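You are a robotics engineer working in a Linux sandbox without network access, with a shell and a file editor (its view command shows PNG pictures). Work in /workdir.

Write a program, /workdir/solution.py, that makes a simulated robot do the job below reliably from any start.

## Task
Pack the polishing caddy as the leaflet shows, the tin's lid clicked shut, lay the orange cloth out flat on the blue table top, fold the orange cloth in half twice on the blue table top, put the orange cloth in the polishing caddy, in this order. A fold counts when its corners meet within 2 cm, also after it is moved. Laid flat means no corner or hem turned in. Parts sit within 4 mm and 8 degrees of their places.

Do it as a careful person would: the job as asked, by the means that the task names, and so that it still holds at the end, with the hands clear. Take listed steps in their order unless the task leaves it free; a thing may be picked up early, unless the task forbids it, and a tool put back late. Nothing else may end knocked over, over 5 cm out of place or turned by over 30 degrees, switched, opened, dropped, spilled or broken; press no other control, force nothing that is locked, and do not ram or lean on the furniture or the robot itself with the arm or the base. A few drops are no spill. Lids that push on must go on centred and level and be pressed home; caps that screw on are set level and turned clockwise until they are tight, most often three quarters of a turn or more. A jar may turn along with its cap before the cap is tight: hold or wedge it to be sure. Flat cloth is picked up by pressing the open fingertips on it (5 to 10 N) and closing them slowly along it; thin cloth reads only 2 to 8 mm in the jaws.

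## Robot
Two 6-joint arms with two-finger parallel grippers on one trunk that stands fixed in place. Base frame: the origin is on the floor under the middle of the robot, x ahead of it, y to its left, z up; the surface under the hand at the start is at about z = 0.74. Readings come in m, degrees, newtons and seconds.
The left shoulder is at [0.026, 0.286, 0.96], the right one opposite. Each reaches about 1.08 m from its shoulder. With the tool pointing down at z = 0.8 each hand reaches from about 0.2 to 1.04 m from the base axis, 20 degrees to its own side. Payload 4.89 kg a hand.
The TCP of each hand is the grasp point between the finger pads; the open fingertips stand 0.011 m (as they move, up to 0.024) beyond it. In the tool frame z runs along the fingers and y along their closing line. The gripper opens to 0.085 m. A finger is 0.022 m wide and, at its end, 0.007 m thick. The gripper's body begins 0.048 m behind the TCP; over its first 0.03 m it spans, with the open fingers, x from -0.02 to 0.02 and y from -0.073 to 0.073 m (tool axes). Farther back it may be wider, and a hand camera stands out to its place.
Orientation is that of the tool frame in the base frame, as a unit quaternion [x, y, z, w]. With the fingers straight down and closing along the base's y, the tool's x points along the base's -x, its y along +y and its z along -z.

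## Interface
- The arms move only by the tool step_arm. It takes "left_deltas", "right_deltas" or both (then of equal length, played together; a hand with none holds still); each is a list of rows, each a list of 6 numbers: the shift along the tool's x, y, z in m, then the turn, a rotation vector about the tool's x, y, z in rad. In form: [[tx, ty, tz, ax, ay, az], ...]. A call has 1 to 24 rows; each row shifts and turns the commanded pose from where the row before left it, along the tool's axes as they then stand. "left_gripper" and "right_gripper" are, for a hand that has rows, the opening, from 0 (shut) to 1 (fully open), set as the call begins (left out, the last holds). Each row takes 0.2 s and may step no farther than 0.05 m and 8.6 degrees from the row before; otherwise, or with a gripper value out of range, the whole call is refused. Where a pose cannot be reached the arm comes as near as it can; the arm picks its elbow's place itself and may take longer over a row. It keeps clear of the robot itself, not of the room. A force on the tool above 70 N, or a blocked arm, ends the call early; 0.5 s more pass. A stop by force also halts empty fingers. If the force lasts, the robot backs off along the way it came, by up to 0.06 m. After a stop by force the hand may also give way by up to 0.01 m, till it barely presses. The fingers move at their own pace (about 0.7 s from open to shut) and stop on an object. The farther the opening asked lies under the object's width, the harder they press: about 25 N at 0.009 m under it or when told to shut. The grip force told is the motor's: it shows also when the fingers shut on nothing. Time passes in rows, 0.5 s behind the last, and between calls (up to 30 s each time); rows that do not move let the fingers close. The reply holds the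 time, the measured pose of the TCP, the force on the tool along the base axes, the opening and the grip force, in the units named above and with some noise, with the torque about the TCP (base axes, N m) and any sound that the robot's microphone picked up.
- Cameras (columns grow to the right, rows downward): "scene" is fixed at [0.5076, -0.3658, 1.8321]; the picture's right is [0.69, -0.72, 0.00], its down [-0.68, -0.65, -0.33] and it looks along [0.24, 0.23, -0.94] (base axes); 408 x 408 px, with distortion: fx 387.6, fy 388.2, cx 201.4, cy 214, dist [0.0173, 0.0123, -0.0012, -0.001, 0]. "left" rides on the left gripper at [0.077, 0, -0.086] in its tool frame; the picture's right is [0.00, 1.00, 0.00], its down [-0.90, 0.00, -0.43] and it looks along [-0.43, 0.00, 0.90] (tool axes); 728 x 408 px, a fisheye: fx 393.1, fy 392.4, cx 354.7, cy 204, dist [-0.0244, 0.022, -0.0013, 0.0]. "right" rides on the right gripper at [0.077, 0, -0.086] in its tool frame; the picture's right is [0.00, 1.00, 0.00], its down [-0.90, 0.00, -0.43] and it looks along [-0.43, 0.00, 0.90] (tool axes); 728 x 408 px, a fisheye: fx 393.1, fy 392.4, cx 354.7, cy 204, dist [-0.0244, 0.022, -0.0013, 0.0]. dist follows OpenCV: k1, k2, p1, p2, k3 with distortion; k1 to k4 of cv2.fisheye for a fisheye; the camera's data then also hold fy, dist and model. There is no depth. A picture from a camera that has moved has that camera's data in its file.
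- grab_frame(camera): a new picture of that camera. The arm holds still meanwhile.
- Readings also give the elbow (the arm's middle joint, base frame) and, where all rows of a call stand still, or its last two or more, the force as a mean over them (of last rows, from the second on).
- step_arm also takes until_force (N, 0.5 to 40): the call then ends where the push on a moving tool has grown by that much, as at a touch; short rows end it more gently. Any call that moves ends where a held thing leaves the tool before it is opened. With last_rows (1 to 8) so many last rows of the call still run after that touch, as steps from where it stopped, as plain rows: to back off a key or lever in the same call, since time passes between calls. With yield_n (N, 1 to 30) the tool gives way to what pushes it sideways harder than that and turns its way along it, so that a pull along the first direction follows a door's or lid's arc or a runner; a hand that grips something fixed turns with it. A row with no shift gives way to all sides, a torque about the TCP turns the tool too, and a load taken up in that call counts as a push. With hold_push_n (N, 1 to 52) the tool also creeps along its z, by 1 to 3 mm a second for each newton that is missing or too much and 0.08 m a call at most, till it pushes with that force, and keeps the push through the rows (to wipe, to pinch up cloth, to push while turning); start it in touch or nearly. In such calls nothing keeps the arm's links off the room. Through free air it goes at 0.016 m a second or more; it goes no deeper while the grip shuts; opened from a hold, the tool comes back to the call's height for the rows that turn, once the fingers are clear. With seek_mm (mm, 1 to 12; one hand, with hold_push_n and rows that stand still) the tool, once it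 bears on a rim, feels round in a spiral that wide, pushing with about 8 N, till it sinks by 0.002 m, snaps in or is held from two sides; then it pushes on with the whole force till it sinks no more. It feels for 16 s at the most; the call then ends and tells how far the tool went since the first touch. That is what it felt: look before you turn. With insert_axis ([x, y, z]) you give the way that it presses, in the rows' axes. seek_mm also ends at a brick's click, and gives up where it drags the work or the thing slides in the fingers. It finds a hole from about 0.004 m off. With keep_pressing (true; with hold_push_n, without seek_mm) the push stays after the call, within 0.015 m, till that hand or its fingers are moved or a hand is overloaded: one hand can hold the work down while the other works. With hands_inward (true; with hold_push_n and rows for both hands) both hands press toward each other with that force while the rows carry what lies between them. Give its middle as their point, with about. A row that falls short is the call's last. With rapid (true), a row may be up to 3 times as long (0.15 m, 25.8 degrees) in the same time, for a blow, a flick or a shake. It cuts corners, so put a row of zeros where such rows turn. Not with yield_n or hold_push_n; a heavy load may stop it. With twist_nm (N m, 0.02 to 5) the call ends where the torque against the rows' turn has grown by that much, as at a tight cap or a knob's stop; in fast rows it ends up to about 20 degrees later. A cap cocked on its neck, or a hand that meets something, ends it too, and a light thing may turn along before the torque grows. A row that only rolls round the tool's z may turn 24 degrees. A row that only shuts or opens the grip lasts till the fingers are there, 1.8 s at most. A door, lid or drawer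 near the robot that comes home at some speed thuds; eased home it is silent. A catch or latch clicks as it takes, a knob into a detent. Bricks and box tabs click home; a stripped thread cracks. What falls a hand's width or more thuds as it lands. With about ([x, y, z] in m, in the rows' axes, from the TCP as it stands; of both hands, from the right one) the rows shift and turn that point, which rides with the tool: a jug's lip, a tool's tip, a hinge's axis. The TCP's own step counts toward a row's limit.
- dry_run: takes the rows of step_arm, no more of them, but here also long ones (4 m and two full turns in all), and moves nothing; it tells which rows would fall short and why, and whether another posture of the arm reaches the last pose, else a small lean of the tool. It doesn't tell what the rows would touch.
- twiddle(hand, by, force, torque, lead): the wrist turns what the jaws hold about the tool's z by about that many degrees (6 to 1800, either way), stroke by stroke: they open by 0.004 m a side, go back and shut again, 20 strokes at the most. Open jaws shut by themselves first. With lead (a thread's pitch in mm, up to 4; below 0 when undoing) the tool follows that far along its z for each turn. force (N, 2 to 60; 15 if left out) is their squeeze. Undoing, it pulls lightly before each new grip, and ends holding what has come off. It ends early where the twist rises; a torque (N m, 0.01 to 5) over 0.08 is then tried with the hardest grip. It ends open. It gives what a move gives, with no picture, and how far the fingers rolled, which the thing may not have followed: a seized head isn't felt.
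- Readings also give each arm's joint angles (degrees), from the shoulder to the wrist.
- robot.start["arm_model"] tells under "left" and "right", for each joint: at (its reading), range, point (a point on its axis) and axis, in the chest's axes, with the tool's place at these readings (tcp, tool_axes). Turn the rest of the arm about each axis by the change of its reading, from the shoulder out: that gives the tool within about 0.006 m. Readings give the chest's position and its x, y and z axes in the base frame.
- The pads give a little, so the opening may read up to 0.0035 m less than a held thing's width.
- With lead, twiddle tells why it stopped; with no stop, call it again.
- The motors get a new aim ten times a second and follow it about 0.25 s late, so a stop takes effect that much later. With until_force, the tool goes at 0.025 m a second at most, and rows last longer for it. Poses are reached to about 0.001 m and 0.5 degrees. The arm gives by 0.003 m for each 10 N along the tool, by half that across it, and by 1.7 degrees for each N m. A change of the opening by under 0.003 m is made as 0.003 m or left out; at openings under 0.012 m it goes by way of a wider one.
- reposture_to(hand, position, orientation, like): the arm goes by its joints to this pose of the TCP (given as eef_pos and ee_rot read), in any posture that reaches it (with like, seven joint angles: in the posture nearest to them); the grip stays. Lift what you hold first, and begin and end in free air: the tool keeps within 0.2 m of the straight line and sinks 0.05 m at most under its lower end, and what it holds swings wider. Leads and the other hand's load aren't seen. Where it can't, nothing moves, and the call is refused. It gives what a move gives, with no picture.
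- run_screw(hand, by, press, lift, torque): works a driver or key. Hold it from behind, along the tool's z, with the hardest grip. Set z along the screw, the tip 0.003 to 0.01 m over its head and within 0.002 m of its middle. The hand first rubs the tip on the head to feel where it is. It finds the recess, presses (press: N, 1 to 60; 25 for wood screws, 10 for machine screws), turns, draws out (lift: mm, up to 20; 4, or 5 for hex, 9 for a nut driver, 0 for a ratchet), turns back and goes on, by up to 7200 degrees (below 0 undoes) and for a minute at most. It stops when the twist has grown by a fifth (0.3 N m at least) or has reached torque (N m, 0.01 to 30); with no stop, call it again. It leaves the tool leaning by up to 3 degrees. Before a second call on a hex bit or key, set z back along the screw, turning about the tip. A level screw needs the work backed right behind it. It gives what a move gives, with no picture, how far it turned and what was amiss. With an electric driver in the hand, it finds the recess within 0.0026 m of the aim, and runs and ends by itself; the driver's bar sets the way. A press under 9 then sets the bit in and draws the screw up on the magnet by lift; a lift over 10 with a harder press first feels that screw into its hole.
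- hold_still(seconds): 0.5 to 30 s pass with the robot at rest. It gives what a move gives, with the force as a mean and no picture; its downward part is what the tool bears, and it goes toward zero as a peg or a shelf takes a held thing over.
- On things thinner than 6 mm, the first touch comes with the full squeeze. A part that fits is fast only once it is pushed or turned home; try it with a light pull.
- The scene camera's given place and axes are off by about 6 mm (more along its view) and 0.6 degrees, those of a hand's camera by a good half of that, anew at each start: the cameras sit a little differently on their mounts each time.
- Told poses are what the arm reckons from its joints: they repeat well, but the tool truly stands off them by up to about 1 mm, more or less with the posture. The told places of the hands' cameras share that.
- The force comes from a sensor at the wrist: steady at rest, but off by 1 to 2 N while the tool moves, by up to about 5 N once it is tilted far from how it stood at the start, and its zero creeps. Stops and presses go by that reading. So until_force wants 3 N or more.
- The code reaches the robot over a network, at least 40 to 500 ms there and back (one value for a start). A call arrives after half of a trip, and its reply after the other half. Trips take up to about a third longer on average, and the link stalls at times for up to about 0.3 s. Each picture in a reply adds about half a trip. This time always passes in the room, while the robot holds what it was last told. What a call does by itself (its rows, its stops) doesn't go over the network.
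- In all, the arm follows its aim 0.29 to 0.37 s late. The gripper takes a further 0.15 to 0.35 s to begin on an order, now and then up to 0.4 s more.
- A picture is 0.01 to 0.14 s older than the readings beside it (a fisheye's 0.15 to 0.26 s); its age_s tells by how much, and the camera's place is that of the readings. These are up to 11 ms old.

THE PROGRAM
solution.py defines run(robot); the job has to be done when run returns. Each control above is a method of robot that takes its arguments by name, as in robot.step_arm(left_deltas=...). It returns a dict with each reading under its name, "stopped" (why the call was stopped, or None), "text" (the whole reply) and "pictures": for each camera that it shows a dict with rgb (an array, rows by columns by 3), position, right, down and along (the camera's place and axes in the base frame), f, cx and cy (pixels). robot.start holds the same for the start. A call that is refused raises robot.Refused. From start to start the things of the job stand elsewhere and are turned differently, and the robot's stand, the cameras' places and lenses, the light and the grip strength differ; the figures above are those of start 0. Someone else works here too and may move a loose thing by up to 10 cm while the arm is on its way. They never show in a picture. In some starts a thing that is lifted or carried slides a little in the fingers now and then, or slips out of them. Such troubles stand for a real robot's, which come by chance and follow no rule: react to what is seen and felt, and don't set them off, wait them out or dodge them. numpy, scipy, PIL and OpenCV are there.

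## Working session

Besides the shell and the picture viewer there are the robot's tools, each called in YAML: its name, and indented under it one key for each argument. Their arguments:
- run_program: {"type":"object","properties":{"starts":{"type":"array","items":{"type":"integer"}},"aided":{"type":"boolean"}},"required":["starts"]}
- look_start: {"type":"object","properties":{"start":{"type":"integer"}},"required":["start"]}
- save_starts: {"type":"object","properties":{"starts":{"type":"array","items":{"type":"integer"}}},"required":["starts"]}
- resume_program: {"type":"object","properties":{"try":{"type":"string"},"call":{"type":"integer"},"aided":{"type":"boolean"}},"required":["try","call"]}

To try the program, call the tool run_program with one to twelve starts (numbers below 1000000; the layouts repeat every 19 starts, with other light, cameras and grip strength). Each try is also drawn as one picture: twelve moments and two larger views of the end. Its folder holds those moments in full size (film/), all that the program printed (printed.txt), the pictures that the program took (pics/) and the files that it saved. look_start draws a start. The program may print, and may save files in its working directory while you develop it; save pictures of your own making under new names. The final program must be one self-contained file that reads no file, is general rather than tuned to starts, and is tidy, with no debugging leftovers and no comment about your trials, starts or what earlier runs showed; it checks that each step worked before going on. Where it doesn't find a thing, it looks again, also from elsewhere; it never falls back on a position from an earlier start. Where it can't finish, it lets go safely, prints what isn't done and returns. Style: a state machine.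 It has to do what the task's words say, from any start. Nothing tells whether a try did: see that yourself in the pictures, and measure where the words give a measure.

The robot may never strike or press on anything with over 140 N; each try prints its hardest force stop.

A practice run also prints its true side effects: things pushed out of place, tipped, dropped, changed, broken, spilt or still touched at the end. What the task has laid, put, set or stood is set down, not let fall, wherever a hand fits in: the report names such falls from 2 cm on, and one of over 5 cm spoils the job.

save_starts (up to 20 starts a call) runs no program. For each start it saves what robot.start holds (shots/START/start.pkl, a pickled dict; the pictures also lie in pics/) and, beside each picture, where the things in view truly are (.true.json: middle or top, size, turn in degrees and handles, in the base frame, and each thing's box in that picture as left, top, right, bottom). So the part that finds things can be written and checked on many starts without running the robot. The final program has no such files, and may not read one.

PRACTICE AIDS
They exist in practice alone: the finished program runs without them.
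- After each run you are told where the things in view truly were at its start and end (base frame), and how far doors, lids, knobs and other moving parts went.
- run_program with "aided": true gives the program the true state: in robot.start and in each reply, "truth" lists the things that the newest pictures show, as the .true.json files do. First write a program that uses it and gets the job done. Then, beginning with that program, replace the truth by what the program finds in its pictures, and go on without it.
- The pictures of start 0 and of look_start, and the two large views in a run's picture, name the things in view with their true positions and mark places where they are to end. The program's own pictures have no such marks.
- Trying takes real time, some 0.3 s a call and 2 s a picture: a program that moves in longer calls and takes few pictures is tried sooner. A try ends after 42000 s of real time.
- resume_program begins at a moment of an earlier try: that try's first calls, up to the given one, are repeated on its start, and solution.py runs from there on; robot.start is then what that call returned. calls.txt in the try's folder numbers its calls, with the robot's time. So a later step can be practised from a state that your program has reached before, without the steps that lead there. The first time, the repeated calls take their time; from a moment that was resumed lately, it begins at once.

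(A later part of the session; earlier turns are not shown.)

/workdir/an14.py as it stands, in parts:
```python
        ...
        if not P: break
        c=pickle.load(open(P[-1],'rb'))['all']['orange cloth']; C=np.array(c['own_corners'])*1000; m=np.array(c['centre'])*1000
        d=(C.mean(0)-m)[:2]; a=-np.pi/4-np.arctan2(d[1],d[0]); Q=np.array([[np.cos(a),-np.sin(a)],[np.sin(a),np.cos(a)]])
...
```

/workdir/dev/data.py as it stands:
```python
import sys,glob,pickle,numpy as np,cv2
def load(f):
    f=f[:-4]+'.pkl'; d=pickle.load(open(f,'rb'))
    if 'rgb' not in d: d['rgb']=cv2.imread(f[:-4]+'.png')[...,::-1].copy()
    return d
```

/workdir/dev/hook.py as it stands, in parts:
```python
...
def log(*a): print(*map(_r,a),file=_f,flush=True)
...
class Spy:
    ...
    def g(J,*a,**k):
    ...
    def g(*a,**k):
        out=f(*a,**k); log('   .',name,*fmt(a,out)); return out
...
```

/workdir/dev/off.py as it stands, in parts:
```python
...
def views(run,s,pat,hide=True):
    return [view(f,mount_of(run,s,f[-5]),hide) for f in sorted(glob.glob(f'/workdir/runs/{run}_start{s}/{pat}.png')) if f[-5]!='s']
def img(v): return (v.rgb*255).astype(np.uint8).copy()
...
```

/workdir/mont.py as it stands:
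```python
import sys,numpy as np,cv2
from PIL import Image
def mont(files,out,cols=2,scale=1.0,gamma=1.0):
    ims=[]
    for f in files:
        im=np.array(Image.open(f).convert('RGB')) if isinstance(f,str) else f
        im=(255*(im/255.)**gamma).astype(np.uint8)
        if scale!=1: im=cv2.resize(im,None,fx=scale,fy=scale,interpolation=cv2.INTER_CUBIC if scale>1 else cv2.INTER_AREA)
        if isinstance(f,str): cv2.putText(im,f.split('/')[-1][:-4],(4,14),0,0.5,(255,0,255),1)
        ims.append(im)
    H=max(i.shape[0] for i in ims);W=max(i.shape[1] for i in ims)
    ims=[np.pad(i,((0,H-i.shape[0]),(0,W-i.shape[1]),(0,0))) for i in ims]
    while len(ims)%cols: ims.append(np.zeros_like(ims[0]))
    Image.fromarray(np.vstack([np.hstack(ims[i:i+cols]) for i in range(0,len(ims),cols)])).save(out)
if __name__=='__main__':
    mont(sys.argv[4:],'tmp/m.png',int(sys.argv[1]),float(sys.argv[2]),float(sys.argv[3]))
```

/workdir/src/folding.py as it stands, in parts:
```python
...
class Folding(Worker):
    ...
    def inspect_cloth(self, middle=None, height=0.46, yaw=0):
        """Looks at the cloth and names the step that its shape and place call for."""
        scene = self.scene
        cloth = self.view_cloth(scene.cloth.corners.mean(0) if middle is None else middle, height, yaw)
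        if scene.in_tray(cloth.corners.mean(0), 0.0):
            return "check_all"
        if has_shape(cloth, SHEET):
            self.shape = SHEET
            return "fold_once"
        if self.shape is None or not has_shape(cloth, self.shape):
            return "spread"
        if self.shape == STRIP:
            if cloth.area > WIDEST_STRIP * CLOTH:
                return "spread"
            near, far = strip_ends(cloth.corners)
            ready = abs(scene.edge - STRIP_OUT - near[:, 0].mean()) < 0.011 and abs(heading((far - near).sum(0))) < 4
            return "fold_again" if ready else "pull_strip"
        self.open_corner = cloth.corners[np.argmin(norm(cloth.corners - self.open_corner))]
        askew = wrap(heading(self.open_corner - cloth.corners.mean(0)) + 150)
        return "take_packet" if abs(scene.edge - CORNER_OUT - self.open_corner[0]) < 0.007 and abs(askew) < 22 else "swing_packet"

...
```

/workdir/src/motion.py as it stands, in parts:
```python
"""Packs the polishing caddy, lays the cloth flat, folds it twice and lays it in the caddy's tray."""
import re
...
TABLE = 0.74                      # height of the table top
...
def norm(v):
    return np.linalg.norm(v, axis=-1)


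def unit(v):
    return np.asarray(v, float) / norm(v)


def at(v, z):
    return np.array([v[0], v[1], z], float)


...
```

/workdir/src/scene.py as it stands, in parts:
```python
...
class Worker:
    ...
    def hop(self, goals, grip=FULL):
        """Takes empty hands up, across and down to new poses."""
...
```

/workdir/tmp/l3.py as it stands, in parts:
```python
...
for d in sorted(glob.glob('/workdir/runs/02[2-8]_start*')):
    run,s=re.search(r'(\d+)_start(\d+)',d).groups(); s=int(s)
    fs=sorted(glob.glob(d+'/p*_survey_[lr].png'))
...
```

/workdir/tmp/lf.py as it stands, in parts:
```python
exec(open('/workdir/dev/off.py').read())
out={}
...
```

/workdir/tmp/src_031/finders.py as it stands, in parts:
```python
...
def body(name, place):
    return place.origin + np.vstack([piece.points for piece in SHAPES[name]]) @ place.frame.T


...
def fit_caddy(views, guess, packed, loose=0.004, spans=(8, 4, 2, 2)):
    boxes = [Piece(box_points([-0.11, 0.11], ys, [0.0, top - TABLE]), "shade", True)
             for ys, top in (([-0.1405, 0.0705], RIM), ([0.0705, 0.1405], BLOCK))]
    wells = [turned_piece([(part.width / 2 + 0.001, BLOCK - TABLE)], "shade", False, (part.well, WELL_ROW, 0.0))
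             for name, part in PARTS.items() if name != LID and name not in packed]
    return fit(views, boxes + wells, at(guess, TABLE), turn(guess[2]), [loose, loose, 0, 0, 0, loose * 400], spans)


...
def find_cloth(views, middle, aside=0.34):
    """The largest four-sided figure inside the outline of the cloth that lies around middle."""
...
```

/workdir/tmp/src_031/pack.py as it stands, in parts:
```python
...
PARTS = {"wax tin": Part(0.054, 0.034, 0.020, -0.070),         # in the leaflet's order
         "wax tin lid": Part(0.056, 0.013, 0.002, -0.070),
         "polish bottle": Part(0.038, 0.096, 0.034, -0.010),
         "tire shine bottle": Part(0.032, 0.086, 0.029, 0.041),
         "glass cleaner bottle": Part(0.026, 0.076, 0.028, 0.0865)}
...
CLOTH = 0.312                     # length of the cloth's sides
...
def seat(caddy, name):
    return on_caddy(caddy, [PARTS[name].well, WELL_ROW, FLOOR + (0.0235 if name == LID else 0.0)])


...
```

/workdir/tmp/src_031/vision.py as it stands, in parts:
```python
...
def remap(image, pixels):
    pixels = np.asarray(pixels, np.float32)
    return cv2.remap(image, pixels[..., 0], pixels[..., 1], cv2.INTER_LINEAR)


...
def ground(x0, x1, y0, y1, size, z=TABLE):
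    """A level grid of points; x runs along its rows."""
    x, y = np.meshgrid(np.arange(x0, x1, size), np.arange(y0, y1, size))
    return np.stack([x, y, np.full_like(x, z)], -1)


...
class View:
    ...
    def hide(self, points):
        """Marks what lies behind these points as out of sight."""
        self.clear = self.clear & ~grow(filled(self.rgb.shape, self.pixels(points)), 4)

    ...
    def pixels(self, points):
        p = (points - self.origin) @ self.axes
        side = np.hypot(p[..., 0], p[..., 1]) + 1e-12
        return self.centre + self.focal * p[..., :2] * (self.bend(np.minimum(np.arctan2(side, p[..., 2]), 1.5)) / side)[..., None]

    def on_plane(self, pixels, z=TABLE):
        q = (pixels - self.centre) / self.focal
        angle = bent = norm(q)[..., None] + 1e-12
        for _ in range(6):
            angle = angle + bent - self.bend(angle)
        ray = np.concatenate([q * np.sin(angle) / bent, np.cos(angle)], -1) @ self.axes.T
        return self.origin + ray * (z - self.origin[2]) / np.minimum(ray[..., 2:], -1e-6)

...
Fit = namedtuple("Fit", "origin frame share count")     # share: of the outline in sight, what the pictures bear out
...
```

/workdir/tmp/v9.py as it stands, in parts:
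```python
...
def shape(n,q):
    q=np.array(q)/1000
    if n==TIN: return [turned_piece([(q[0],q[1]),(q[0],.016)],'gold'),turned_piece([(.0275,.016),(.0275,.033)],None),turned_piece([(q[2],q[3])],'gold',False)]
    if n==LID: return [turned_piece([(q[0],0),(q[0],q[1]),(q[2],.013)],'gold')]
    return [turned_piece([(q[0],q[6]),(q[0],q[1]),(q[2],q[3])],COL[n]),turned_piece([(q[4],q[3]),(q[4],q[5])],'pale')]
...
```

```bash
cd /workdir; cat dev/off.py; cat > an15.py <<'E'
exec(open('/workdir/dev/off.py').read())
import ast
np.set_printoptions(suppress=True,precision=1,linewidth=200,floatmode='fixed')
R=[]
for run in sys.argv[1:]:
  for f in sorted(glob.glob(f'/workdir/runs/{run}_start*/log.txt')):
    s=int(re.search(r'start(\d+)',f)[1]); L=open(f).read().split('\n'); st=None; P=[]; pic=None; k=0
    for l in L:
        if l.startswith('=='): st=l.split()[1]; P=[]
        if ' pic ' in l and st!='fold_once': pic=l.split()[-1]
        m=re.match(r'#\d+ t\S+ (?:pinch|hop) (\d+) .* l (\[[^]]*\]) F(\[[^]]*\]) w(\S+) r (\[[^]]*\]) F(\[[^]]*\]) w(\S+)',l)
        if m and st=='fold_once' and ' pinch ' in l: P.append([np.array(eval(x)) for x in m.groups()[1:]])
        if l.startswith('   CLOTH') and st=='fold_once' and len(P)>=5 and k==0:
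            k+=1; C=np.array(ast.literal_eval(l[13:l.index(' open')]),float)
            v=views(run,s,pic+'*')[0]; T=np.array(v.all['orange cloth']['own_corners']); E=find_cloth([v],T.mean(0)).exact
            E=np.array([E[np.argmin(norm(E-t))] for t in T]); e=(E-T)[:,0]*1000
            a,b,c,d=E; al=unit(c+d-a-b); ac=np.cross(al,Z)
            row=[(e[0]+e[1])/2,(e[2]+e[3])/2]+[(at(P[j][i],0)-m)@ac*1000 for j in(0,1,2) for i,m in((3,(a+b)/2),(0,(c+d)/2))]
            print(run,s,e,np.array(row),(C[1]-C[0])[:2],(C[2]-C[3])[:2],norm(T[0]-T[1]).round(3),norm(T[2]-T[3]).round(3)); R.append([*e,*row])
R=np.array(R); print(R.mean(0)); np.set_printoptions(precision=2); print(R.std(0))
E
python3 an15.py 030 032 033
```

```text
import sys,glob,pickle,time,os; sys.path[:0]=['/workdir','/workdir/dev']
from data import load
from mont import mont
for _f in('motion','pack','vision','finders'):
    if os.path.exists(f'/workdir/src/{_f}.py'): exec(compile(open(f'/workdir/src/{_f}.py').read(),f'/workdir/src/{_f}.py','exec'))
np.set_printoptions(suppress=True,precision=2,linewidth=200)
_G={}
def gains(f):
    k=os.path.dirname(f),f[-5]
    if k not in _G:
        _G[k]=np.ones(3); vs=[view(g) for g in sorted(glob.glob(f'{k[0]}/p0?_survey_{k[1]}.png'))]
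        if vs: _G[k]=balance(vs)
    return _G[k]
def view(f,mount=np.zeros(6),hide=True):
    d=load(f); h={'l':'left','r':'right'}[f[-5]]; r=d['reading']
    v=View(d,d.get('mount',mount),d.get('gains',gains(f))); v.T=d['truth']; v.all=d['all']; v.name=f; v.pose=pose_of(r[h+'_eef_pos'],Rotation.from_quat(r[h+'_ee_rot']).as_matrix(),0); v.width=r[h+'_width']
    if hide: v.hide_fingers(v.pose,v.width)
    return v
S17=(0,1,2,3,4,5,7,10,11,12,14,17)
M=pickle.load(open('/workdir/tmp/mounts.pkl','rb')) if os.path.exists('/workdir/tmp/mounts.pkl') else {}
def mount_of(run,s,h):
    f=f'/workdir/runs/{run}_start{s}/mount_{h}.npy'
    if not os.path.exists(f): np.save(f,calibrate([view(g) for g in sorted(glob.glob(f'/workdir/runs/{run}_start{s}/p0?_survey_{h}.png'))]))
    return np.load(f)
def views(run,s,pat,hide=True):
    return [view(f,mount_of(run,s,f[-5]),hide) for f in sorted(glob.glob(f'/workdir/runs/{run}_start{s}/{pat}.png')) if f[-5]!='s']
def img(v): return (v.rgb*255).astype(np.uint8).copy()
def draw(v,im,pieces,o,f,col=(255,0,255),k=1):
    for c,p,w in contours(v,pieces,o,f):
        for q in v.pixels(o+p@f.T): cv2.circle(im,tuple(np.round((q+.5)*k-.5).astype(int).tolist()),0 if k<3 else 1,col,-1)
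def crop(v,pieces,o,f,k=4,half=55,centre=None):
    im=cv2.resize(img(v),None,fx=k,fy=k,interpolation=cv2.INTER_CUBIC); draw(v,im,pieces,o,f,(0,255,0),k)
    c=(v.pixels(o+f@np.vstack([p.points for p in pieces]).mean(0))*k).astype(int)+half*k; im=np.pad(im,((half*k,)*2,(half*k,)*2,(0,0)))
    return im[c[1]-half*k:c[1]+half*k,c[0]-half*k:c[0]+half*k]
030 69 [ 0.1  1.7 -2.3 -0.9] [ 0.9 -1.6 -1.8 -3.1 -1.4 -2.7 -1.3 -2.1] [-1.0 -1.0] [ 3.0 -7.0] 0.306 0.31
030 70 [ 2.6  3.1 -1.1  0.3] [ 2.8 -0.4 -2.8 -1.9 -2.7 -1.5 -0.9 -1.5] [-13.0  36.0] [-11.0  -6.0] 0.308 0.308
030 71 [ 0.9  0.5 -2.3  0.7] [ 0.7 -0.8 -2.2 -2.6 -2.1 -2.4 -1.4 -1.8] [ 2.0 -2.0] [ 4.0 -7.0] 0.309 0.308
030 72 [ 1.4 -1.6  1.3 -0.6] [-0.1  0.4 -2.5 -4.0 -1.9 -3.9 -1.2 -2.9] [0.0 0.0] [ 2.0 -9.0] 0.31 0.308
030 74 [ 0.6 -2.8 -3.1  0.6] [-1.1 -1.3 -1.9 -1.8 -1.5 -1.4 -0.3 -1.5] [-2.0  2.0] [ 1.0 -8.0] 0.309 0.305
030 75 [ 1.8 -2.4 -1.7 -0.5] [-0.3 -1.1 -2.0 -2.9 -1.6 -2.8 -1.0 -2.5] [ 0.0 -1.0] [ 2.0 -9.0] 0.31 0.306
030 76 [ 1.7 -1.3 -2.4  0.5] [ 0.2 -0.9 -2.7 -2.2 -2.5 -1.6 -0.9 -0.9] [ 3.0 -3.0] [ 4.0 -7.0] 0.312 0.31
030 77 [ 0.5 -0.7 -3.1 -3.0] [-0.1 -3.1 -2.2 -2.8 -1.5 -2.8 -1.6 -2.9] [-2.0 -1.0] [ 1.0 -7.0] 0.309 0.309
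030 78 [ 1.0  1.4 -2.1 -0.4] [ 1.2 -1.2 -3.3 -2.8 -2.8 -2.4 -1.9 -1.6] [-1.0  0.0] [ 1.0 -9.0] 0.31 0.308
030 79 [ 0.1 -0.3 -2.2 -0.4] [-0.1 -1.3 -1.3 -3.5 -1.2 -3.2 -0.7 -3.0] [-1.0  0.0] [ 2.0 -9.0] 0.31 0.305
030 80 [ 0.8  1.7 -2.2  0.7] [ 1.3 -0.8 -3.6 -3.6 -3.6 -3.0 -3.5 -2.6] [-1.0 -1.0] [ 2.0 -8.0] 0.31 0.309
030 81 [ 0.1  2.5 -0.2 -1.3] [ 1.3 -0.7 -2.8 -3.0 -2.4 -2.8 -2.4 -2.7] [ 0.0 -3.0] [ 1.0 -9.0] 0.307 0.307
032 82 [-0.6 -0.8 -1.3 -1.7] [-0.7 -1.5 -3.7 -3.7 -3.2 -3.2 -2.5 -3.1] [-1.0  2.0] [ 0.0 -8.0] 0.31 0.308
032 84 [ 0.6  1.6 -2.5 -1.4] [ 1.1 -1.9 -3.0 -2.2 -2.6 -2.1 -1.6 -2.0] [-1.0  2.0] [  1.0 -11.0] 0.311 0.309
032 85 [ 1.4  0.7 -1.9  1.8] [ 1.0 -0.0 -3.2 -3.9 -2.9 -3.4 -2.4 -3.4] [-1.0 -1.0] [  1.0 -10.0] 0.309 0.306
032 86 [ 0.2  0.6 -1.6 -0.3] [ 0.4 -1.0 -3.5 -3.5 -3.2 -3.1 -2.2 -2.5] [-2.0  2.0] [-1.0 -8.0] 0.31 0.311
032 87 [ 1.4  1.5 -2.6 -0.0] [ 1.5 -1.3 -4.4 -3.1 -4.0 -3.2 -3.2 -2.7] [1.0 2.0] [ 3.0 -8.0] 0.311 0.31
032 88 [ 0.3  1.5 -5.1 -1.3] [ 0.9 -3.2 -4.3 -3.3 -4.0 -3.3 -2.8 -2.3] [-1.0  2.0] [ 1.0 -7.0] 0.31 0.306
032 89 [-0.0  2.1 -1.6  1.6] [ 1.0  0.0 -3.9 -4.2 -2.6 -3.5 -2.8 -3.5] [ 1.0 -1.0] [ 2.0 -9.0] 0.308 0.309
032 90 [-0.0 -1.0 -4.0 -1.0] [-0.5 -2.5 -3.3 -3.7 -2.9 -3.7 -1.2 -2.9] [0.0 0.0] [ 1.0 -9.0] 0.309 0.306
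032 91 [-0.0  0.4 -5.5 -0.3] [ 0.2 -2.9 -3.5 -2.8 -3.4 -2.6 -2.9 -2.2] [0.0 2.0] [ 1.0 -9.0] 0.311 0.306
032 93 [ 1.1  1.4 -0.0  0.6] [ 1.3  0.3 -2.4 -2.6 -1.9 -1.9 -2.3 -2.1] [0.0 2.0] [ 1.0 -8.0] 0.31 0.305
032 95 [ 1.2 -0.1 -0.9 -0.4] [ 0.5 -0.7 -3.7 -2.5 -3.0 -2.2 -2.4 -2.1] [0.0 1.0] [  0.0 -10.0] 0.312 0.308
033 100 [ 1.7  1.8 -0.8 -0.4] [ 1.8 -0.6 -3.5 -3.0 -3.2 -2.2 -2.9 -1.6] [ 0.0 -2.0] [ 2.0 -7.0] 0.31 0.307
033 102 [ 0.4  0.7 -1.9 -0.7] [ 0.6 -1.3 -2.9 -3.1 -2.6 -2.9 -2.1 -2.8] [-1.0  1.0] [ 0.0 -7.0] 0.311 0.311
033 106 [ 0.9  1.4  1.0 -1.1] [ 1.1 -0.1 -5.0 -2.1 -4.5 -2.3 -4.1 -2.2] [-1.0 -4.0] [ 4.0 -8.0] 0.309 0.309
033 109 [ 0.8 -1.4 -1.5 -0.7] [-0.3 -1.1 -3.0 -2.6 -2.9 -1.9 -2.1 -1.1] [ 7.0 -2.0] [10.0  6.0] 0.31 0.307
033 114 [ 1.0 -1.2 -2.1 -0.6] [-0.1 -1.4 -4.5 -2.2 -4.1 -1.7 -3.3 -1.3] [ 2.0 -6.0] [ 4.0 -6.0] 0.311 0.308
033 115 [ 1.3  0.6 -1.5  0.1] [ 0.9 -0.7 -4.1 -3.4 -3.7 -2.6 -4.0 -2.6] [ 9.0 -5.0] [12.0  4.0] 0.308 0.308
033 83 [ 0.0  1.1 -2.8 -0.8] [ 0.5 -1.8 -2.8 -3.9 -1.9 -3.6 -1.4 -3.0] [-2.0  1.0] [  0.0 -10.0] 0.309 0.308
033 96 [-0.1 -2.7 -2.2 -1.8] [-1.4 -2.0 -4.7 -2.4 -4.1 -2.4 -4.3 -2.0] [ 13.0 -37.0] [ 17.0 -10.0] 0.312 0.306
033 97 [ 1.1  0.2 -2.1 -0.7] [ 0.6 -1.4 -3.4 -3.1 -2.9 -3.1 -1.6 -2.4] [ 1.0 -2.0] [ 2.0 -7.0] 0.31 0.308
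033 98 [ 0.1  0.9 -1.7  3.0] [ 0.5  0.7 -3.7 -2.2 -3.3 -1.5 -2.5 -1.1] [6.0 0.0] [10.0  7.0] 0.309 0.302
033 99 [ 2.0  1.3 -1.4 -0.3] [ 1.7 -0.9 -3.7 -4.3 -2.9 -4.0 -2.2 -3.9] [-2.0  1.0] [ 3.0 -5.0] 0.311 0.307
[ 0.8  0.4 -1.9 -0.3  0.6 -1.1 -3.2 -3.0 -2.8 -2.7 -2.2 -2.3]
[0.71 1.48 1.36 1.10 0.86 0.92 0.87 0.66 0.85 0.70 1.00 0.71]
```

```bash
cd /workdir; cat > an16.py <<'E'
import sys,re,ast,glob,numpy as np
np.set_printoptions(suppress=True,precision=1,linewidth=200); n=np.linalg.norm; R=[]; H=[]
for run in sys.argv[1:]:
  for f in sorted(glob.glob(f'runs/{run}_start*/log.txt')):
    L=open(f).read().split('\n'); st=None; P=[]; k=0; hop=None
    for l in L:
        if l.startswith('=='): st=l.split()[1]; P=[]
        m=re.match(r'#\d+ t\S+ (pinch|hop) (\d+) .* l (\[[^]]*\]) F(\[[^]]*\]) w(\S+) r (\[[^]]*\]) F(\[[^]]*\]) w(\S+)',l)
        if m and st=='fold_once':
            x=[np.array(eval(x)) for x in m.groups()[2:]]
            if m[1]=='pinch': P.append(x)
            elif not P: hop=x
        if l.startswith('   CLOTH'):
            C=np.array(ast.literal_eval(l[13:l.index(' open')]),float)
            if st=='fold_once' and len(P)>=5 and k==0:
                a,b,c,d=S[:,:2]; al=(c+d-a-b)/n(c+d-a-b); ac=np.array([al[1],-al[0]]); k+=1; A,B,CC,D=C[:,:2]
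                r=P[1][3][:2]*1000; le=P[1][0][:2]*1000
                R.append((f[5:8]+'/'+f.split('/')[1][9:],(r-(a+b)/2)@ac,(r-a)@ac,(b-r)@ac,(r-(a+b)/2)@al,(le-(c+d)/2)@ac,(le-d)@ac,(c-le)@ac,-(le-(c+d)/2)@al,*(B-A),*(CC-D),P[1][4][2],P[1][1][2],(P[2][3]-P[1][3])[0]*1000,(P[2][0]-P[1][0])[0]*1000))
                H.append(np.r_[(P[0][3]-hop[3])[:2],(P[0][0]-hop[0])[:2],(P[1][3]-P[0][3])[:2],(P[1][0]-P[0][0])[:2]]*1000)
            S=C
print('LEFT mid near far inset | out | F | shift')
for r in sorted(R,key=lambda r:-r[5])[:26]: print('%8s %5.1f %5.1f %5.1f %4.1f | %3d %3d | %4.1f %4.1f'%(r[0],*r[5:9],*r[11:13],r[14],r[16]))
print([(round(r[5],1),int(r[12])) for r in sorted(R,key=lambda r:-r[5])[26:]])
print('RIGHT'); Q=sorted(R,key=lambda r:-r[1])
for r in Q[:7]+Q[-9:]: print('%8s %5.1f %5.1f %5.1f %4.1f | %3d %3d | %4.1f %4.1f'%(r[0],*r[1:5],*r[9:11],r[13],r[15]))
print(np.mean(H,0),np.std(H,0))
E
python3 an16.py 028 029 030 032 033
```

```text
LEFT mid near far inset | out | F | shift
  029/60   1.5 154.4 151.5 16.9 |   8   7 | 10.5  0.4
  029/66  -0.5 154.5 155.5 17.9 |   0  -8 | 10.0  0.0
  029/63  -0.6 154.4 155.6 16.8 |   2  -8 |  6.7  0.1
  033/98  -0.9 150.1 151.8 14.9 |  10   7 |  9.6  0.4
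  029/59  -1.4 153.1 155.8 18.1 |   1  -8 |  7.8  0.2
  032/93  -1.5 150.9 154.0 17.2 |   1  -8 |  9.4 -0.2
  030/70  -1.7 152.3 155.7 14.4 | -11  -6 |  8.2  0.0
  029/68  -1.9 151.1 154.9 19.0 |  18  -6 |  9.1 -0.1
  029/65  -2.0 151.5 155.5 17.9 |   1 -10 |  8.7 -0.3
 033/106  -2.3 152.2 156.8 14.8 |   4  -8 |  9.7  0.1
  029/62  -2.3 152.1 156.8 16.4 |  18 -11 |  9.6 -0.4
  030/76  -2.5 152.5 157.5 16.3 |   4  -7 | 11.3  0.7
  029/67  -2.5 150.4 155.5 14.7 |   1  -8 |  9.2  0.5
  029/64  -2.6 149.9 155.1 16.1 |  19  -8 |  6.6 -0.2
  030/74  -2.6 149.8 155.1 16.5 |   1  -8 |  9.0 -0.1
 033/100  -2.7 150.8 156.1 17.5 |   2  -7 |  9.6  0.6
  032/95  -2.8 151.2 156.8 17.1 |   0 -10 |  9.3  0.1
 033/109  -2.9 150.6 156.4 17.1 |  10   6 | 10.5  0.8
 033/114  -3.0 151.0 157.0 15.0 |   4  -6 | 12.2  0.4
  030/71  -3.1 150.9 157.1 16.9 |   4  -7 |  9.4  0.6
  028/45  -3.1 149.8 156.1 17.4 |   5  -7 |  8.3  0.8
 033/115  -3.2 150.7 157.2 16.1 |  12   4 | 12.0  0.0
  029/57  -3.4 151.1 157.9 19.8 |   1  -7 |  8.6  0.7
  030/81  -3.4 150.1 156.9 16.9 |   1  -9 |  8.1  0.1
  032/85  -3.4 149.6 156.4 17.1 |   1 -10 |  9.3  0.0
  032/89  -3.5 151.0 158.0 16.3 |   2  -9 | 11.2  0.0
[(np.float64(-3.5), -9), (np.float64(-3.6), -9), (np.float64(-3.6), -8), (np.float64(-3.8), -9), (np.float64(-3.9), -11), (np.float64(-4.0), -8), (np.float64(-4.1), -7), (np.float64(-4.2), -7), (np.float64(-4.3), -9), (np.float64(-4.3), -7), (np.float64(-4.3), -7), (np.float64(-4.4), -8), (np.float64(-4.4), -10), (np.float64(-4.5), -9), (np.float64(-4.6), -8), (np.float64(-4.7), -5), (np.float64(-4.7), -8), (np.float64(-4.9), -7), (np.float64(-5.0), -7), (np.float64(-5.3), -10), (np.float64(-5.4), -9), (np.float64(-5.6), -7), (np.float64(-5.7), -7), (np.float64(-6.1), -9), (np.float64(-6.2), -7), (np.float64(-6.7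), -8), (np.float64(-6.8), -7), (np.float64(-7.7), -7), (np.float64(-7.9), -8), (np.float64(-135.1), -7)]
RIGHT
  029/58 139.8 -16.5 -296.1 145.0 | 317   0 |  9.9  0.4
  030/70  -0.0 154.0 154.0 15.9 | -13  36 | 10.0  1.8
  032/93  -0.6 154.3 155.6 16.6 |   0   2 | 11.0 -0.4
  030/69  -0.6 152.4 153.6 16.5 |  -1  -1 |  8.0  0.1
  030/81  -1.2 152.3 154.7 15.2 |   0  -3 | 10.5  0.0
  030/79  -1.3 153.7 156.3 16.9 |  -1   0 | 10.0  0.5
  033/99  -1.4 154.1 156.9 17.6 |  -2   1 | 10.1  0.7
  028/55  -4.5 150.0 159.0 17.4 |   1   1 |  8.9  0.4
  028/56  -5.0 149.5 159.5 16.0 |  -2   0 |  9.4  1.2
  028/53  -5.1 149.4 159.6 17.4 |   0   1 |  9.4  0.9
  028/45  -5.4 150.1 160.9 18.2 |   3  -2 |  9.2  0.9
  033/96  -5.6 150.4 161.5 16.0 |  13 -37 |  8.4 -0.2
  029/62  -6.4 148.1 160.9 16.1 |  14 -38 |  9.2 -0.5
  029/64  -6.9 148.6 162.4 17.3 |  15 -37 |  8.9 -0.4
  028/49  -7.1 148.5 162.7 16.0 |  18 -38 | 10.0 -0.7
  029/68  -7.8 147.2 162.8 17.6 |  15 -36 |  9.7  0.2
[-0.1  0.   0.   0.1  0.4  0.1  0.4 -0. ] [0.3 0.3 0.3 0.4 0.2 0.2 0.3 0.2]
```

```bash
cd /workdir; cat > tmp/c7.py <<'E'
exec(open('/workdir/dev/off.py').read())
ims=[]
for run,s in (('030',70),('033',96),('030',74),('032',91)):
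    v=views(run,s,'p*_spread_l')[0]; T=np.array(v.all['orange cloth']['own_corners']); c=find_cloth([v],T.mean(0))
    for k in (0,1,2):
        t=T[k]; g=ground(t[0]-.06,t[0]+.06,t[1]-.06,t[1]+.06,.0004,TABLE+.003); p=v.pixels(g.reshape(-1,3)).reshape(*g.shape[:2],2).astype(np.float32)
        im=cv2.remap(img(v),p[...,0],p[...,1],cv2.INTER_CUBIC)
        for q,col in ((v.on_plane(v.pixels(t[None]),TABLE+.003)[0],(0,255,0)),(c.exact[np.argmin(norm(c.exact-t))],(255,0,255))):
            cv2.circle(im,tuple(((q-g[0,0])[:2]/.0004).astype(int).tolist()),2,col,-1)
        ims.append(im[:300,:300])
mont(ims,'/workdir/tmp/m.png',3,1)
E
python3 tmp/c7.py; sed -n '/^class View/,/^def /p' src/vision.py | head -120
```

```text
class View:
    """A picture from a hand's fisheye camera: maps between the base frame and its pixels."""

    def __init__(self, picture, mount=np.zeros(6), gains=np.ones(3)):
        self.picture = picture
        self.focal, self.centre = np.array([picture["f"], picture["fy"]]), np.array([picture["cx"], picture["cy"]])
        self.recolour(gains)
        self.remount(mount)
        self.clear = np.pad(np.ones(np.subtract(self.rgb.shape[:2], 4), bool), 2)

    def hide(self, points):
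        """Marks what lies behind these points as out of sight."""
        self.clear = self.clear & ~grow(filled(self.rgb.shape, self.pixels(points)), 4)

    def hide_colour(self, colour):
        self.clear = self.clear & ~grow(grow(self.mask(colour) > 0, -1), 4)

    def hide_fingers(self, pose, opening):
        half, tip = opening / 2, tip_reach(opening)
        pad = box_points([-0.012, 0.012], [half - 0.001, half + 0.010], [tip + 0.001, tip - 0.038])
        knuckle = np.vstack([box_points([-0.012, 0.015], [half + 0.002, half + 0.018], [tip - 0.016]),
                             box_points([-0.02, 0.021], [half - 0.004, half + 0.029], [tip - 0.040]),
                             box_points([-0.02, 0.021], [0.004, half / 2 + 0.05], [tip - 0.08])])
        for piece, side in product((pad, knuckle), ([1, 1, 1], [1, -1, 1])):
            self.hide(placed(piece * side, pose))

    def recolour(self, gains):
        """Scales red, green and blue, so that what was overexposed stays white."""
        self.rgb = np.minimum(np.asarray(self.picture["rgb"]) * gains / 255, min(*gains, 1.0)).astype(np.float32)
        self.hsv, self.masks = cv2.cvtColor(blur(self.rgb, 0.6), cv2.COLOR_RGB2HSV), {}

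    def remount(self, mount):
        """Places the camera: mount is its shift and turn from where it is said to be, in its own axes."""
        told = Rotation.from_matrix(np.column_stack([self.picture[k] for k in ("right", "down", "along")])).as_matrix()
        self.origin = self.picture["position"] + told @ mount[:3]
        self.axes = told @ spin(mount[3:])

    def bend(self, angle):
        return angle * np.polyval([*self.picture["dist"][3::-1], 1.0], angle ** 2)

    def pixels(self, points):
        p = (points - self.origin) @ self.axes
        side = np.hypot(p[..., 0], p[..., 1]) + 1e-12
        return self.centre + self.focal * p[..., :2] * (self.bend(np.minimum(np.arctan2(side, p[..., 2]), 1.5)) / side)[..., None]

    def on_plane(self, pixels, z=TABLE):
        q = (pixels - self.centre) / self.focal
        angle = bent = norm(q)[..., None] + 1e-12
        for _ in range(6):
            angle = angle + bent - self.bend(angle)
        ray = np.concatenate([q * np.sin(angle) / bent, np.cos(angle)], -1) @ self.axes.T
        return self.origin + ray * (z - self.origin[2]) / np.minimum(ray[..., 2:], -1e-6)

    def mask(self, colour):
        """1 where the picture has this colour and 0 elsewhere; "shade" instead grows with darkness."""
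        if colour not in self.masks:
            hue, saturation, value = np.moveaxis(self.hsv, -1, 0)
            if colour == "shade":
                found = -3 * np.log(value + 0.04)
            elif colour == "black":
                found = np.maximum(self.mask("dark"), self.mask("grey"))
            else:
                h0, h1, s0, s1, v0, v1 = COLOURS[colour]
                found = ((hue - h0) % 360 <= h1 - h0) & (s0 <= saturation) & (saturation <= s1 + 1e-4) & (v0 <= value) & (value <= v1 + 1e-4)
            self.masks[colour] = found.astype(np.float32)
        return self.masks[colour]

    def sample(self, image, points):
        return remap(np.asarray(image, np.float32), self.pixels(points))

    def sees(self, points):
        return self.sample(self.clear, points) > 0.99


def survey_map(views, colour, grid):
```

View /workdir/tmp/m.png

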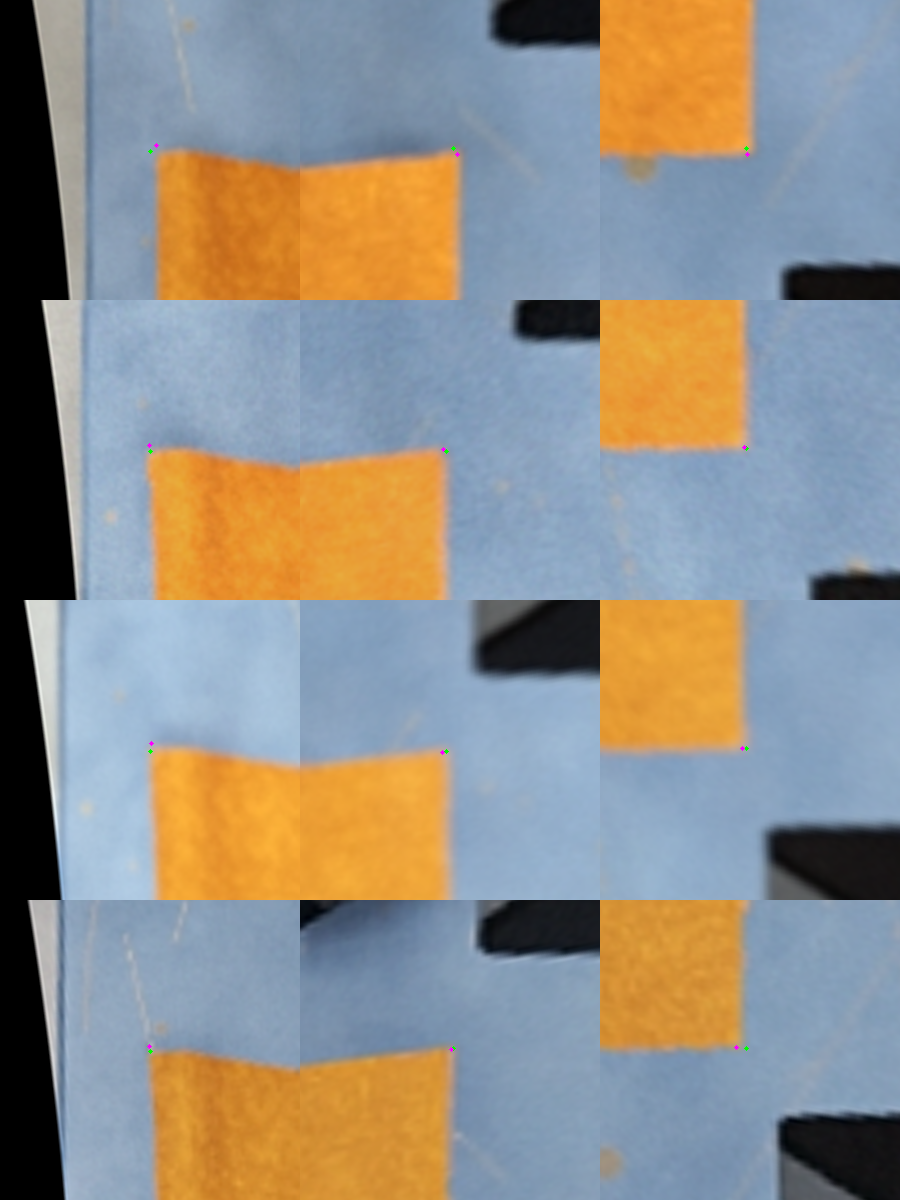

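```bash
cd /workdir; awk '/== fold_once/,0' runs/033_start96/log.txt | grep -E "^==|CLOTH|seen|clamp_overhang 2|pinch 2 \{'?[rl]|fold_again 24" | cut -c1-200 | head -40; cat > tmp/c8.py <<'E'
exec(open('/workdir/dev/off.py').read())
ims=[]
for pat in ('p*_fold_once_l','p*_spread_l','p*_pull_strip_l','p*_fold_again_l'):
    for v in views('033',96,pat): ims.append((v.name.split('/')[-1],img(v)[:,120:610].copy()))
ims=sorted(ims,key=lambda x:x[0])[1:]
for n,i in ims: cv2.putText(i,n,(5,20),0,.7,(255,255,255),2)
mont([i for n,i in ims],'/workdir/tmp/m.png',4,.65)
vs=views('033',94,'p3[89]*')+views('033',94,'p40*')+views('033',94,'p44*'); K=vs[0].all['polishing caddy']; g=np.array([*K['centre'][:2],K['yaw']]); out=[]
for v in vs:
    for n in list(PARTS)[:4]: v.hide(body(n,Fit(seat(g,n),np.eye(3),0,0)))
    f=fit_caddy([v],g,list(PARTS)[:4]); print(v.name[-22:],f.share,f.count,(f.origin-g)[:2]*1000); out.append(img(v))
mont(out,'/workdir/tmp/m2.png',2,.7)
E
python3 tmp/c8.py
```

```text
== fold_once  call 193
   seen [[815, 152], [493, 151], [499, -25], [812, -13]] area 0.0546 edge 0.4597 shape 1
   CLOTH own [[483, 12, 742], [496, -25, 741], [816, -12, 741], [799, -2, 741]] open 0.55 top 0.756 gap 333
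== spread  call 212
   seen [[799, -83], [796, 228], [511, 238], [514, -80]] area 0.0884 edge 0.4597 shape None
   CLOTH own [[797, -84, 747], [534, -79, 743], [527, 237, 752], [793, 227, 750]] open 0.91 top 0.757 gap 419
== spread  call 229
   seen [[496, -84], [784, -72], [802, 213], [502, 220]] area 0.0802 edge 0.4597 shape None
   CLOTH own [[801, 213, 749], [784, -48, 743], [498, -86, 752], [501, 214, 743]] open 0.82 top 0.768 gap 425
== spread  call 246
   seen [[805, -102], [814, 212], [502, 224], [500, -84]] area 0.0953 edge 0.4597 shape 0
   CLOTH own [[502, 224, 746], [808, 212, 754], [807, -101, 743], [501, -85, 747]] open 0.97 top 0.754 gap 445
== fold_once  call 266
   seen [[802, 149], [481, 152], [485, -10], [808, -7]] area 0.0516 edge 0.4597 shape 1
   CLOTH own [[812, -6, 741], [804, -5, 756], [487, -10, 747], [494, -3, 741]] open 0.53 top 0.757 gap 325
== pull_strip  call 285
   seen [[763, 282], [436, 284], [446, 120], [764, 125]] area 0.0515 edge 0.4597 shape 1
   CLOTH own [[768, 125, 741], [760, 127, 756], [448, 121, 745], [455, 129, 741]] open 0.52 top 0.756 gap 320
== fold_again  call 297
#306 t503.1 clamp_overhang 2 {} l [0.4399, 0.2856, 0.7633] F[0.8, -0.6, -2.5] w0.0019 r [0.4395, 0.1223, 0.7614] F[3.3, 4.9, -0.5] w0.0017
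#307 t508.6 fold_again 24 {} l [0.7599, 0.2817, 0.7691] F[0.9, -0.1, -2.6] w0.0019 r [0.7739, 0.1225, 0.7678] F[2.2, 3.6, -0.1] w0.0017
   seen [[609, 116], [770, 125], [764, 284], [609, 283]] area 0.0264 edge 0.4597 shape 2
   CLOTH own [[771, 124, 741], [764, 120, 750], [766, 127, 751], [631, 222, 752]] open 0.27 top 0.776 gap 171
== swing_packet  call 316
   seen [[574, 107], [627, 254], [471, 311], [420, 165]] area 0.0267 edge 0.4597 shape 2
   CLOTH own [[431, 154, 718], [421, 162, 733], [426, 159, 738], [562, 252, 751]] open 0.27 top 0.775 gap 168
== take_packet  call 328
#338 t560.5 clamp_overhang 2 {} r [0.4405, 0.168, 0.7603] F[2.3, 4.3, -0.2] w0.0043
   seen [[574, 107], [627, 254], [471, 311], [420, 165]] area 0.0267 edge 0.4597 shape 2
   CLOTH own [[557, 214, 1024], [553, 220, 1022], [560, 217, 1023], [646, 256, 770]] open 0.14 top 1.024 gap 272
== carry_packet  call 339
   seen [[574, 107], [627, 254], [471, 311], [420, 165]] area 0.0267 edge 0.4597 shape 2
   CLOTH own [[784, -475, 1089], [789, -469, 1087], [789, -478, 1088], [847, -529, 829]] open 0.14 top 1.089 gap 272
== lay_packet  call 344
   seen [[574, 107], [627, 254], [471, 311], [420, 165]] area 0.0267 edge 0.4597 shape 2
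   CLOTH own [[604, -339, 745], [609, -337, 753], [616, -347, 762], [838, -462, 751]] open 0.34 top 0.796 gap 264
== check_all  call 350
   seen [[768, -336], [602, -342], [606, -495], [834, -507]] area 0.036 edge 0.4597 shape 2
   CLOTH own [[604, -339, 745], [609, -337, 753], [616, -347, 762], [838, -462, 751]] open 0.34 top 0.796 gap 264
4/p38_check_seat_r.png 0.4489795918367347 66 [-0.41  0.62]
4/p39_check_seat_r.png 0.6783216783216783 97 [0.3  0.65]
4/p40_check_seat_r.png 0.7333333333333333 121 [0.72 1.07]
art94/p44_survey_r.png 0.6580645161290323 102 [0.23 0.46]
```

View /workdir/tmp/m.png

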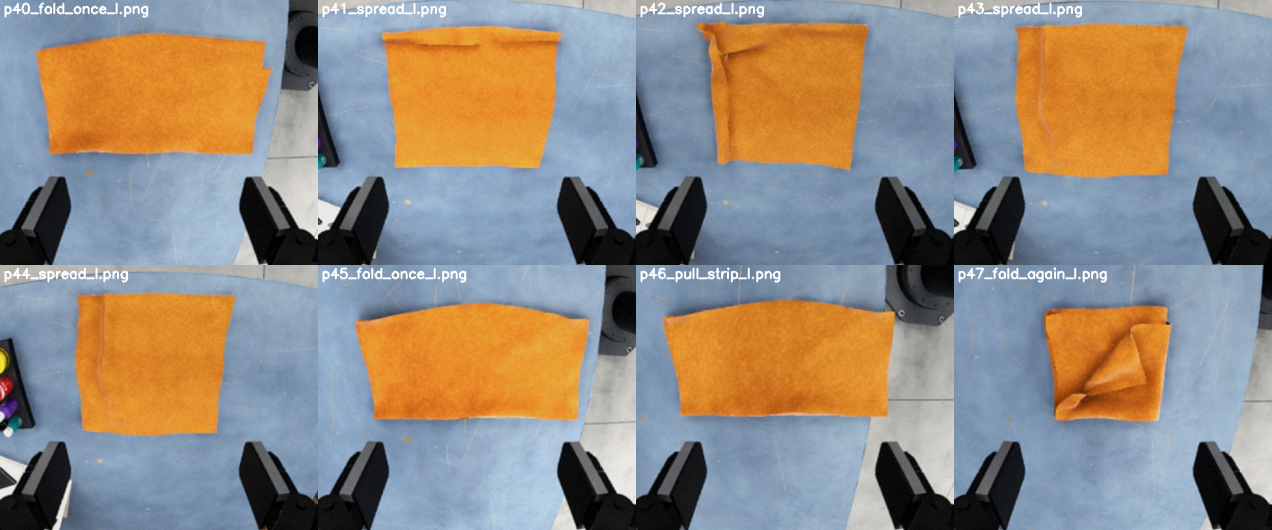

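View /workdir/tmp/m2.png

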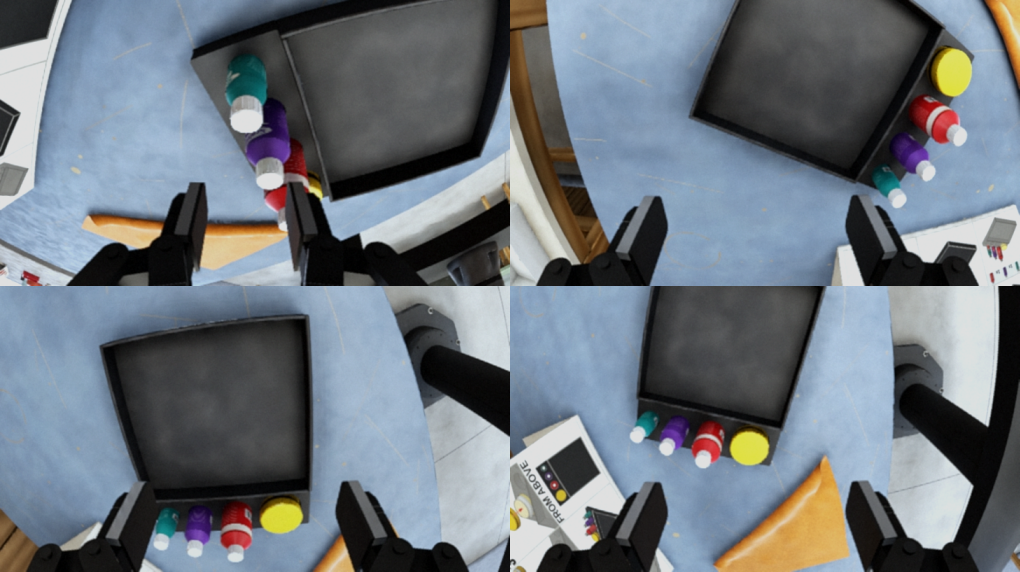

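```bash
cd /workdir; sed -n '/^def contours/,/^def calibrate/p' src/vision.py | head -110; grep -h "caddy \[" runs/0[23][0-9]*/log.txt | awk '{y=$NF; if (y>3||y<-3) print}' | sort | uniq -c | sort -rn | head -20
```

```text
def contours(view, pieces, origin, frame):
    """For each piece, points on its outline that no later or like piece hides, with the way the outline runs there."""
    eye = (view.origin - origin) @ frame
    ahead = unit(np.vstack([piece.points for piece in pieces]).mean(0) - eye)
    across = np.linalg.svd(ahead[None])[2][1:]
    across[1] = np.cross(ahead, across[0])
    drawn = lambda p: (p - eye) @ across.T / np.maximum((p - eye) @ ahead, 0.01)[:, None]
    rims = [piece.points[cv2.convexHull(drawn(piece.points).astype(np.float32), returnPoints=False).ravel()] for piece in pieces]
    for i, (piece, rim) in enumerate(zip(pieces, rims)):
        runs = np.roll(rim, -1, 0) - rim
        ends = np.cumsum(norm(runs))
        marks = np.arange(0.001, ends[-1], max(0.002, ends[-1] / 150))
        k = np.searchsorted(ends, marks)
        points, ways = rim[k] + runs[k] * (1 - (ends[k] - marks) / norm(runs[k]))[:, None], runs[k] / norm(runs[k])[:, None]
        keep = np.ones(len(points), bool)
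        for j, (other, hull) in enumerate(zip(pieces, map(drawn, rims))):
            if piece.solid and other.solid and (j > i or j < i and other.colour == piece.colour):
                inward = (np.roll(hull, -1, 0) - hull)[:, ::-1] * [-1, 1]
                keep &= ((drawn(points)[:, None] - hull) * inward / norm(inward)[:, None]).sum(-1).min(1) < -0.004
        if piece.colour and keep.any():
            yield piece.colour, points[keep], ways[keep]


def edges(view, colour, pixels, normals, span):
    """How far along each outward normal the colour ends, and whether it clearly does."""
    steps = np.arange(-span - 2, span + 2.1, 0.5)
    line = pixels[:, None] + normals[:, None] * steps[:, None]
    rgb, inside = remap(view.rgb, line), remap(view.mask(colour), line)
    steep, ending = norm(rgb[:, 6:-2] - rgb[:, 2:-6]), np.clip(inside[:, :-8] - inside[:, 8:], 0, 1)
    steps, rows = steps[4:-4], np.arange(len(pixels))
    best = np.argmax(np.sqrt(steep) * ending * np.exp(-0.5 * (steps / span) ** 2), 1)
    weights = (steep / (steep[rows, best, None] + 1e-6)) ** 4 * (abs(steps - steps[best, None]) <= 1.5) + 1e-9
    hidden = remap(view.clear.astype(np.float32), line[:, len(line[0]) // 2 + np.array([-4, 4])]).min(1) < 0.99
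    return weights @ steps / weights.sum(1), (ending[rows, best] > 0.45) & ~hidden, ~hidden


def fit(views, pieces, origin, frame, loose, spans=(10, 5, 3, 2)):
    """Moves a shape till its outlines lie on edges in the pictures.

    loose tells how far it may be off along (m) and about (degrees) its own x, y and z.
    """
    free, loose = np.flatnonzero(loose), np.array(loose, float)
    guess, good, seen = np.zeros(len(free)), 0, 0

    def moved(scaled):
        change = np.zeros(6)
        change[free] = scaled * loose[free]
        return origin + frame @ change[:3], frame @ spin(change[3:])

    def misfit(scaled):
        o, f = moved(scaled)
        return np.concatenate([((view.pixels(o + p @ f.T) - aim) * n).sum(1) for view, p, aim, n in found] + [scaled])

    for span in spans:
        (o, f), found, seen = moved(guess), [], 0
        for view in views:
            for colour, points, ways in contours(view, pieces, o, f):
                pixels = view.pixels(o + points @ f.T)
                along = view.pixels(o + (points + 1e-4 * ways) @ f.T) - pixels
                normals = along[:, ::-1] * [1, -1] / (norm(along)[:, None] + 1e-12)
                offsets, clear, in_sight = edges(view, colour, pixels, normals, span)
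                found.append((view, points[clear], (pixels + normals * offsets[:, None])[clear], normals[clear]))
                seen += in_sight.sum()
        if sum(len(f[1]) for f in found) < 10:
            return Fit(o, f, 0.0, 0)
        result = least_squares(misfit, guess, loss="cauchy", f_scale=max(0.7, span / 4), xtol=1e-3, ftol=1e-4)
        if abs(result.x).max() > 15:
            return Fit(o, f, 0.0, 0)
        guess, good = result.x, int((abs(result.fun[:-len(free)]) < 1.3).sum())
    return Fit(*moved(guess), good / max(seen, 1), good)
     21    caddy [0.6752, -0.3988, 155.3851] err [5.2, 1.2] -179.6149
      1 TRIAL vision B [0.0, 0.0] high 7.6 tilt 4 lid-tin [1.0, 1.0, 22.0] F [0.2, 0.5, 1.2] caddy [0.591, -0.422] lean 22
      1 TRIAL vision B [0.0, 0.0] high 7.3 tilt 3 lid-tin [0.0, 0.0, 21.0] F [0.5, 0.5, 0.4] caddy [0.591, -0.422] lean 22
      1 TRIAL vision B [0.0, 0.0] high 5.2 tilt 18 lid-tin [1.0, 4.0, 19.0] F [0.3, 2.3, 1.8] caddy [0.599, -0.442] lean 20
      1 TRIAL vision B [0.0, 0.0] high 3.8 tilt 13 lid-tin [0.0, 3.0, 19.0] F [0.6, 1.2, 1.1] caddy [0.599, -0.444] lean 20
      1 TRIAL vision B [0.0, 0.0] high 2.9 tilt 1 lid-tin [0.0, 0.0, 15.0] F [0.6, 1.3, 0.5] caddy [0.594, -0.427] lean 22
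      1 TRIAL vision B [0.0, 0.0] high 2.8 tilt 1 lid-tin [0.0, 0.0, 15.0] F [-0.2, 0.4, 0.0] caddy [0.7, -0.378] lean 10
      1 TRIAL vision B [0.0, 0.0] high 2.7 tilt 2 lid-tin [0.0, 0.0, 15.0] F [0.1, 2.4, 0.8] caddy [0.599, -0.442] lean 20
      1 TRIAL vision B [0.0, 0.0] high 2.5 tilt 1 lid-tin [1.0, 0.0, 15.0] F [-0.5, 2.9, -0.1] caddy [0.598, -0.437] lean 20
      1 TRIAL vision B [0.0, 0.0] high 2.5 tilt 0 lid-tin [0.0, 0.0, 15.0] F [0.3, 3.3, 1.5] caddy [0.599, -0.439] lean 20
      1 TRIAL vision B [0.0, 0.0] high 2.3 tilt 0 lid-tin [0.0, 1.0, 15.0] F [0.3, -2.2, 1.5] caddy [0.673, -0.395] lean 30
      1 TRIAL vision B [0.0, 0.0] high 2.3 tilt 0 lid-tin [0.0, 0.0, 15.0] F [0.8, -0.9, 1.1] caddy [0.761, -0.319] lean 26
      1 TRIAL vision B [0.0, 0.0] high 2.2 tilt 0 lid-tin [0.0, 0.0, 15.0] F [-0.3, -1.0, 1.0] caddy [0.762, -0.334] lean 20
      1 TRIAL vision B [0.0, 0.0] high 2.1 tilt 2 lid-tin [0.0, 0.0, 17.0] F [0.0, -1.2, 0.0] caddy [0.596, -0.387] lean -7
      1 TRIAL vision B [0.0, 0.0] high 2.1 tilt 0 lid-tin [0.0, 0.0, 15.0] F [0.7, -1.4, 1.5] caddy [0.762, -0.317] lean 26
      1 TRIAL vision B [0.0, 0.0] high 2.0 tilt 3 lid-tin [0.0, 0.0, 16.0] F [0.3, 0.8, 0.6] caddy [0.591, -0.422] lean 22
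      1 TRIAL vision B [0.0, 0.0] high 1.9 tilt 0 lid-tin [0.0, 0.0, 15.0] F [0.1, 1.7, 0.9] caddy [0.6, -0.446] lean 20
      1 TRIAL vision B [0.0, 0.0] high 1.8 tilt 0 lid-tin [0.0, 0.0, 15.0] F [0.7, -2.7, 1.7] caddy [0.67, -0.4] lean 30
      1 TRIAL vision B [0.0, 0.0] high 1.7 tilt 1 lid-tin [0.0, 0.0, 15.0] F [0.4, 0.1, 1.1] caddy [0.763, -0.321] lean 26
      1 TRIAL vision B [0.0, 0.0] high 0.9 tilt 0 lid-tin [0.0, 0.0, 15.0] F [0.0, -0.4, 0.6] caddy [0.699, -0.376] lean 10
```

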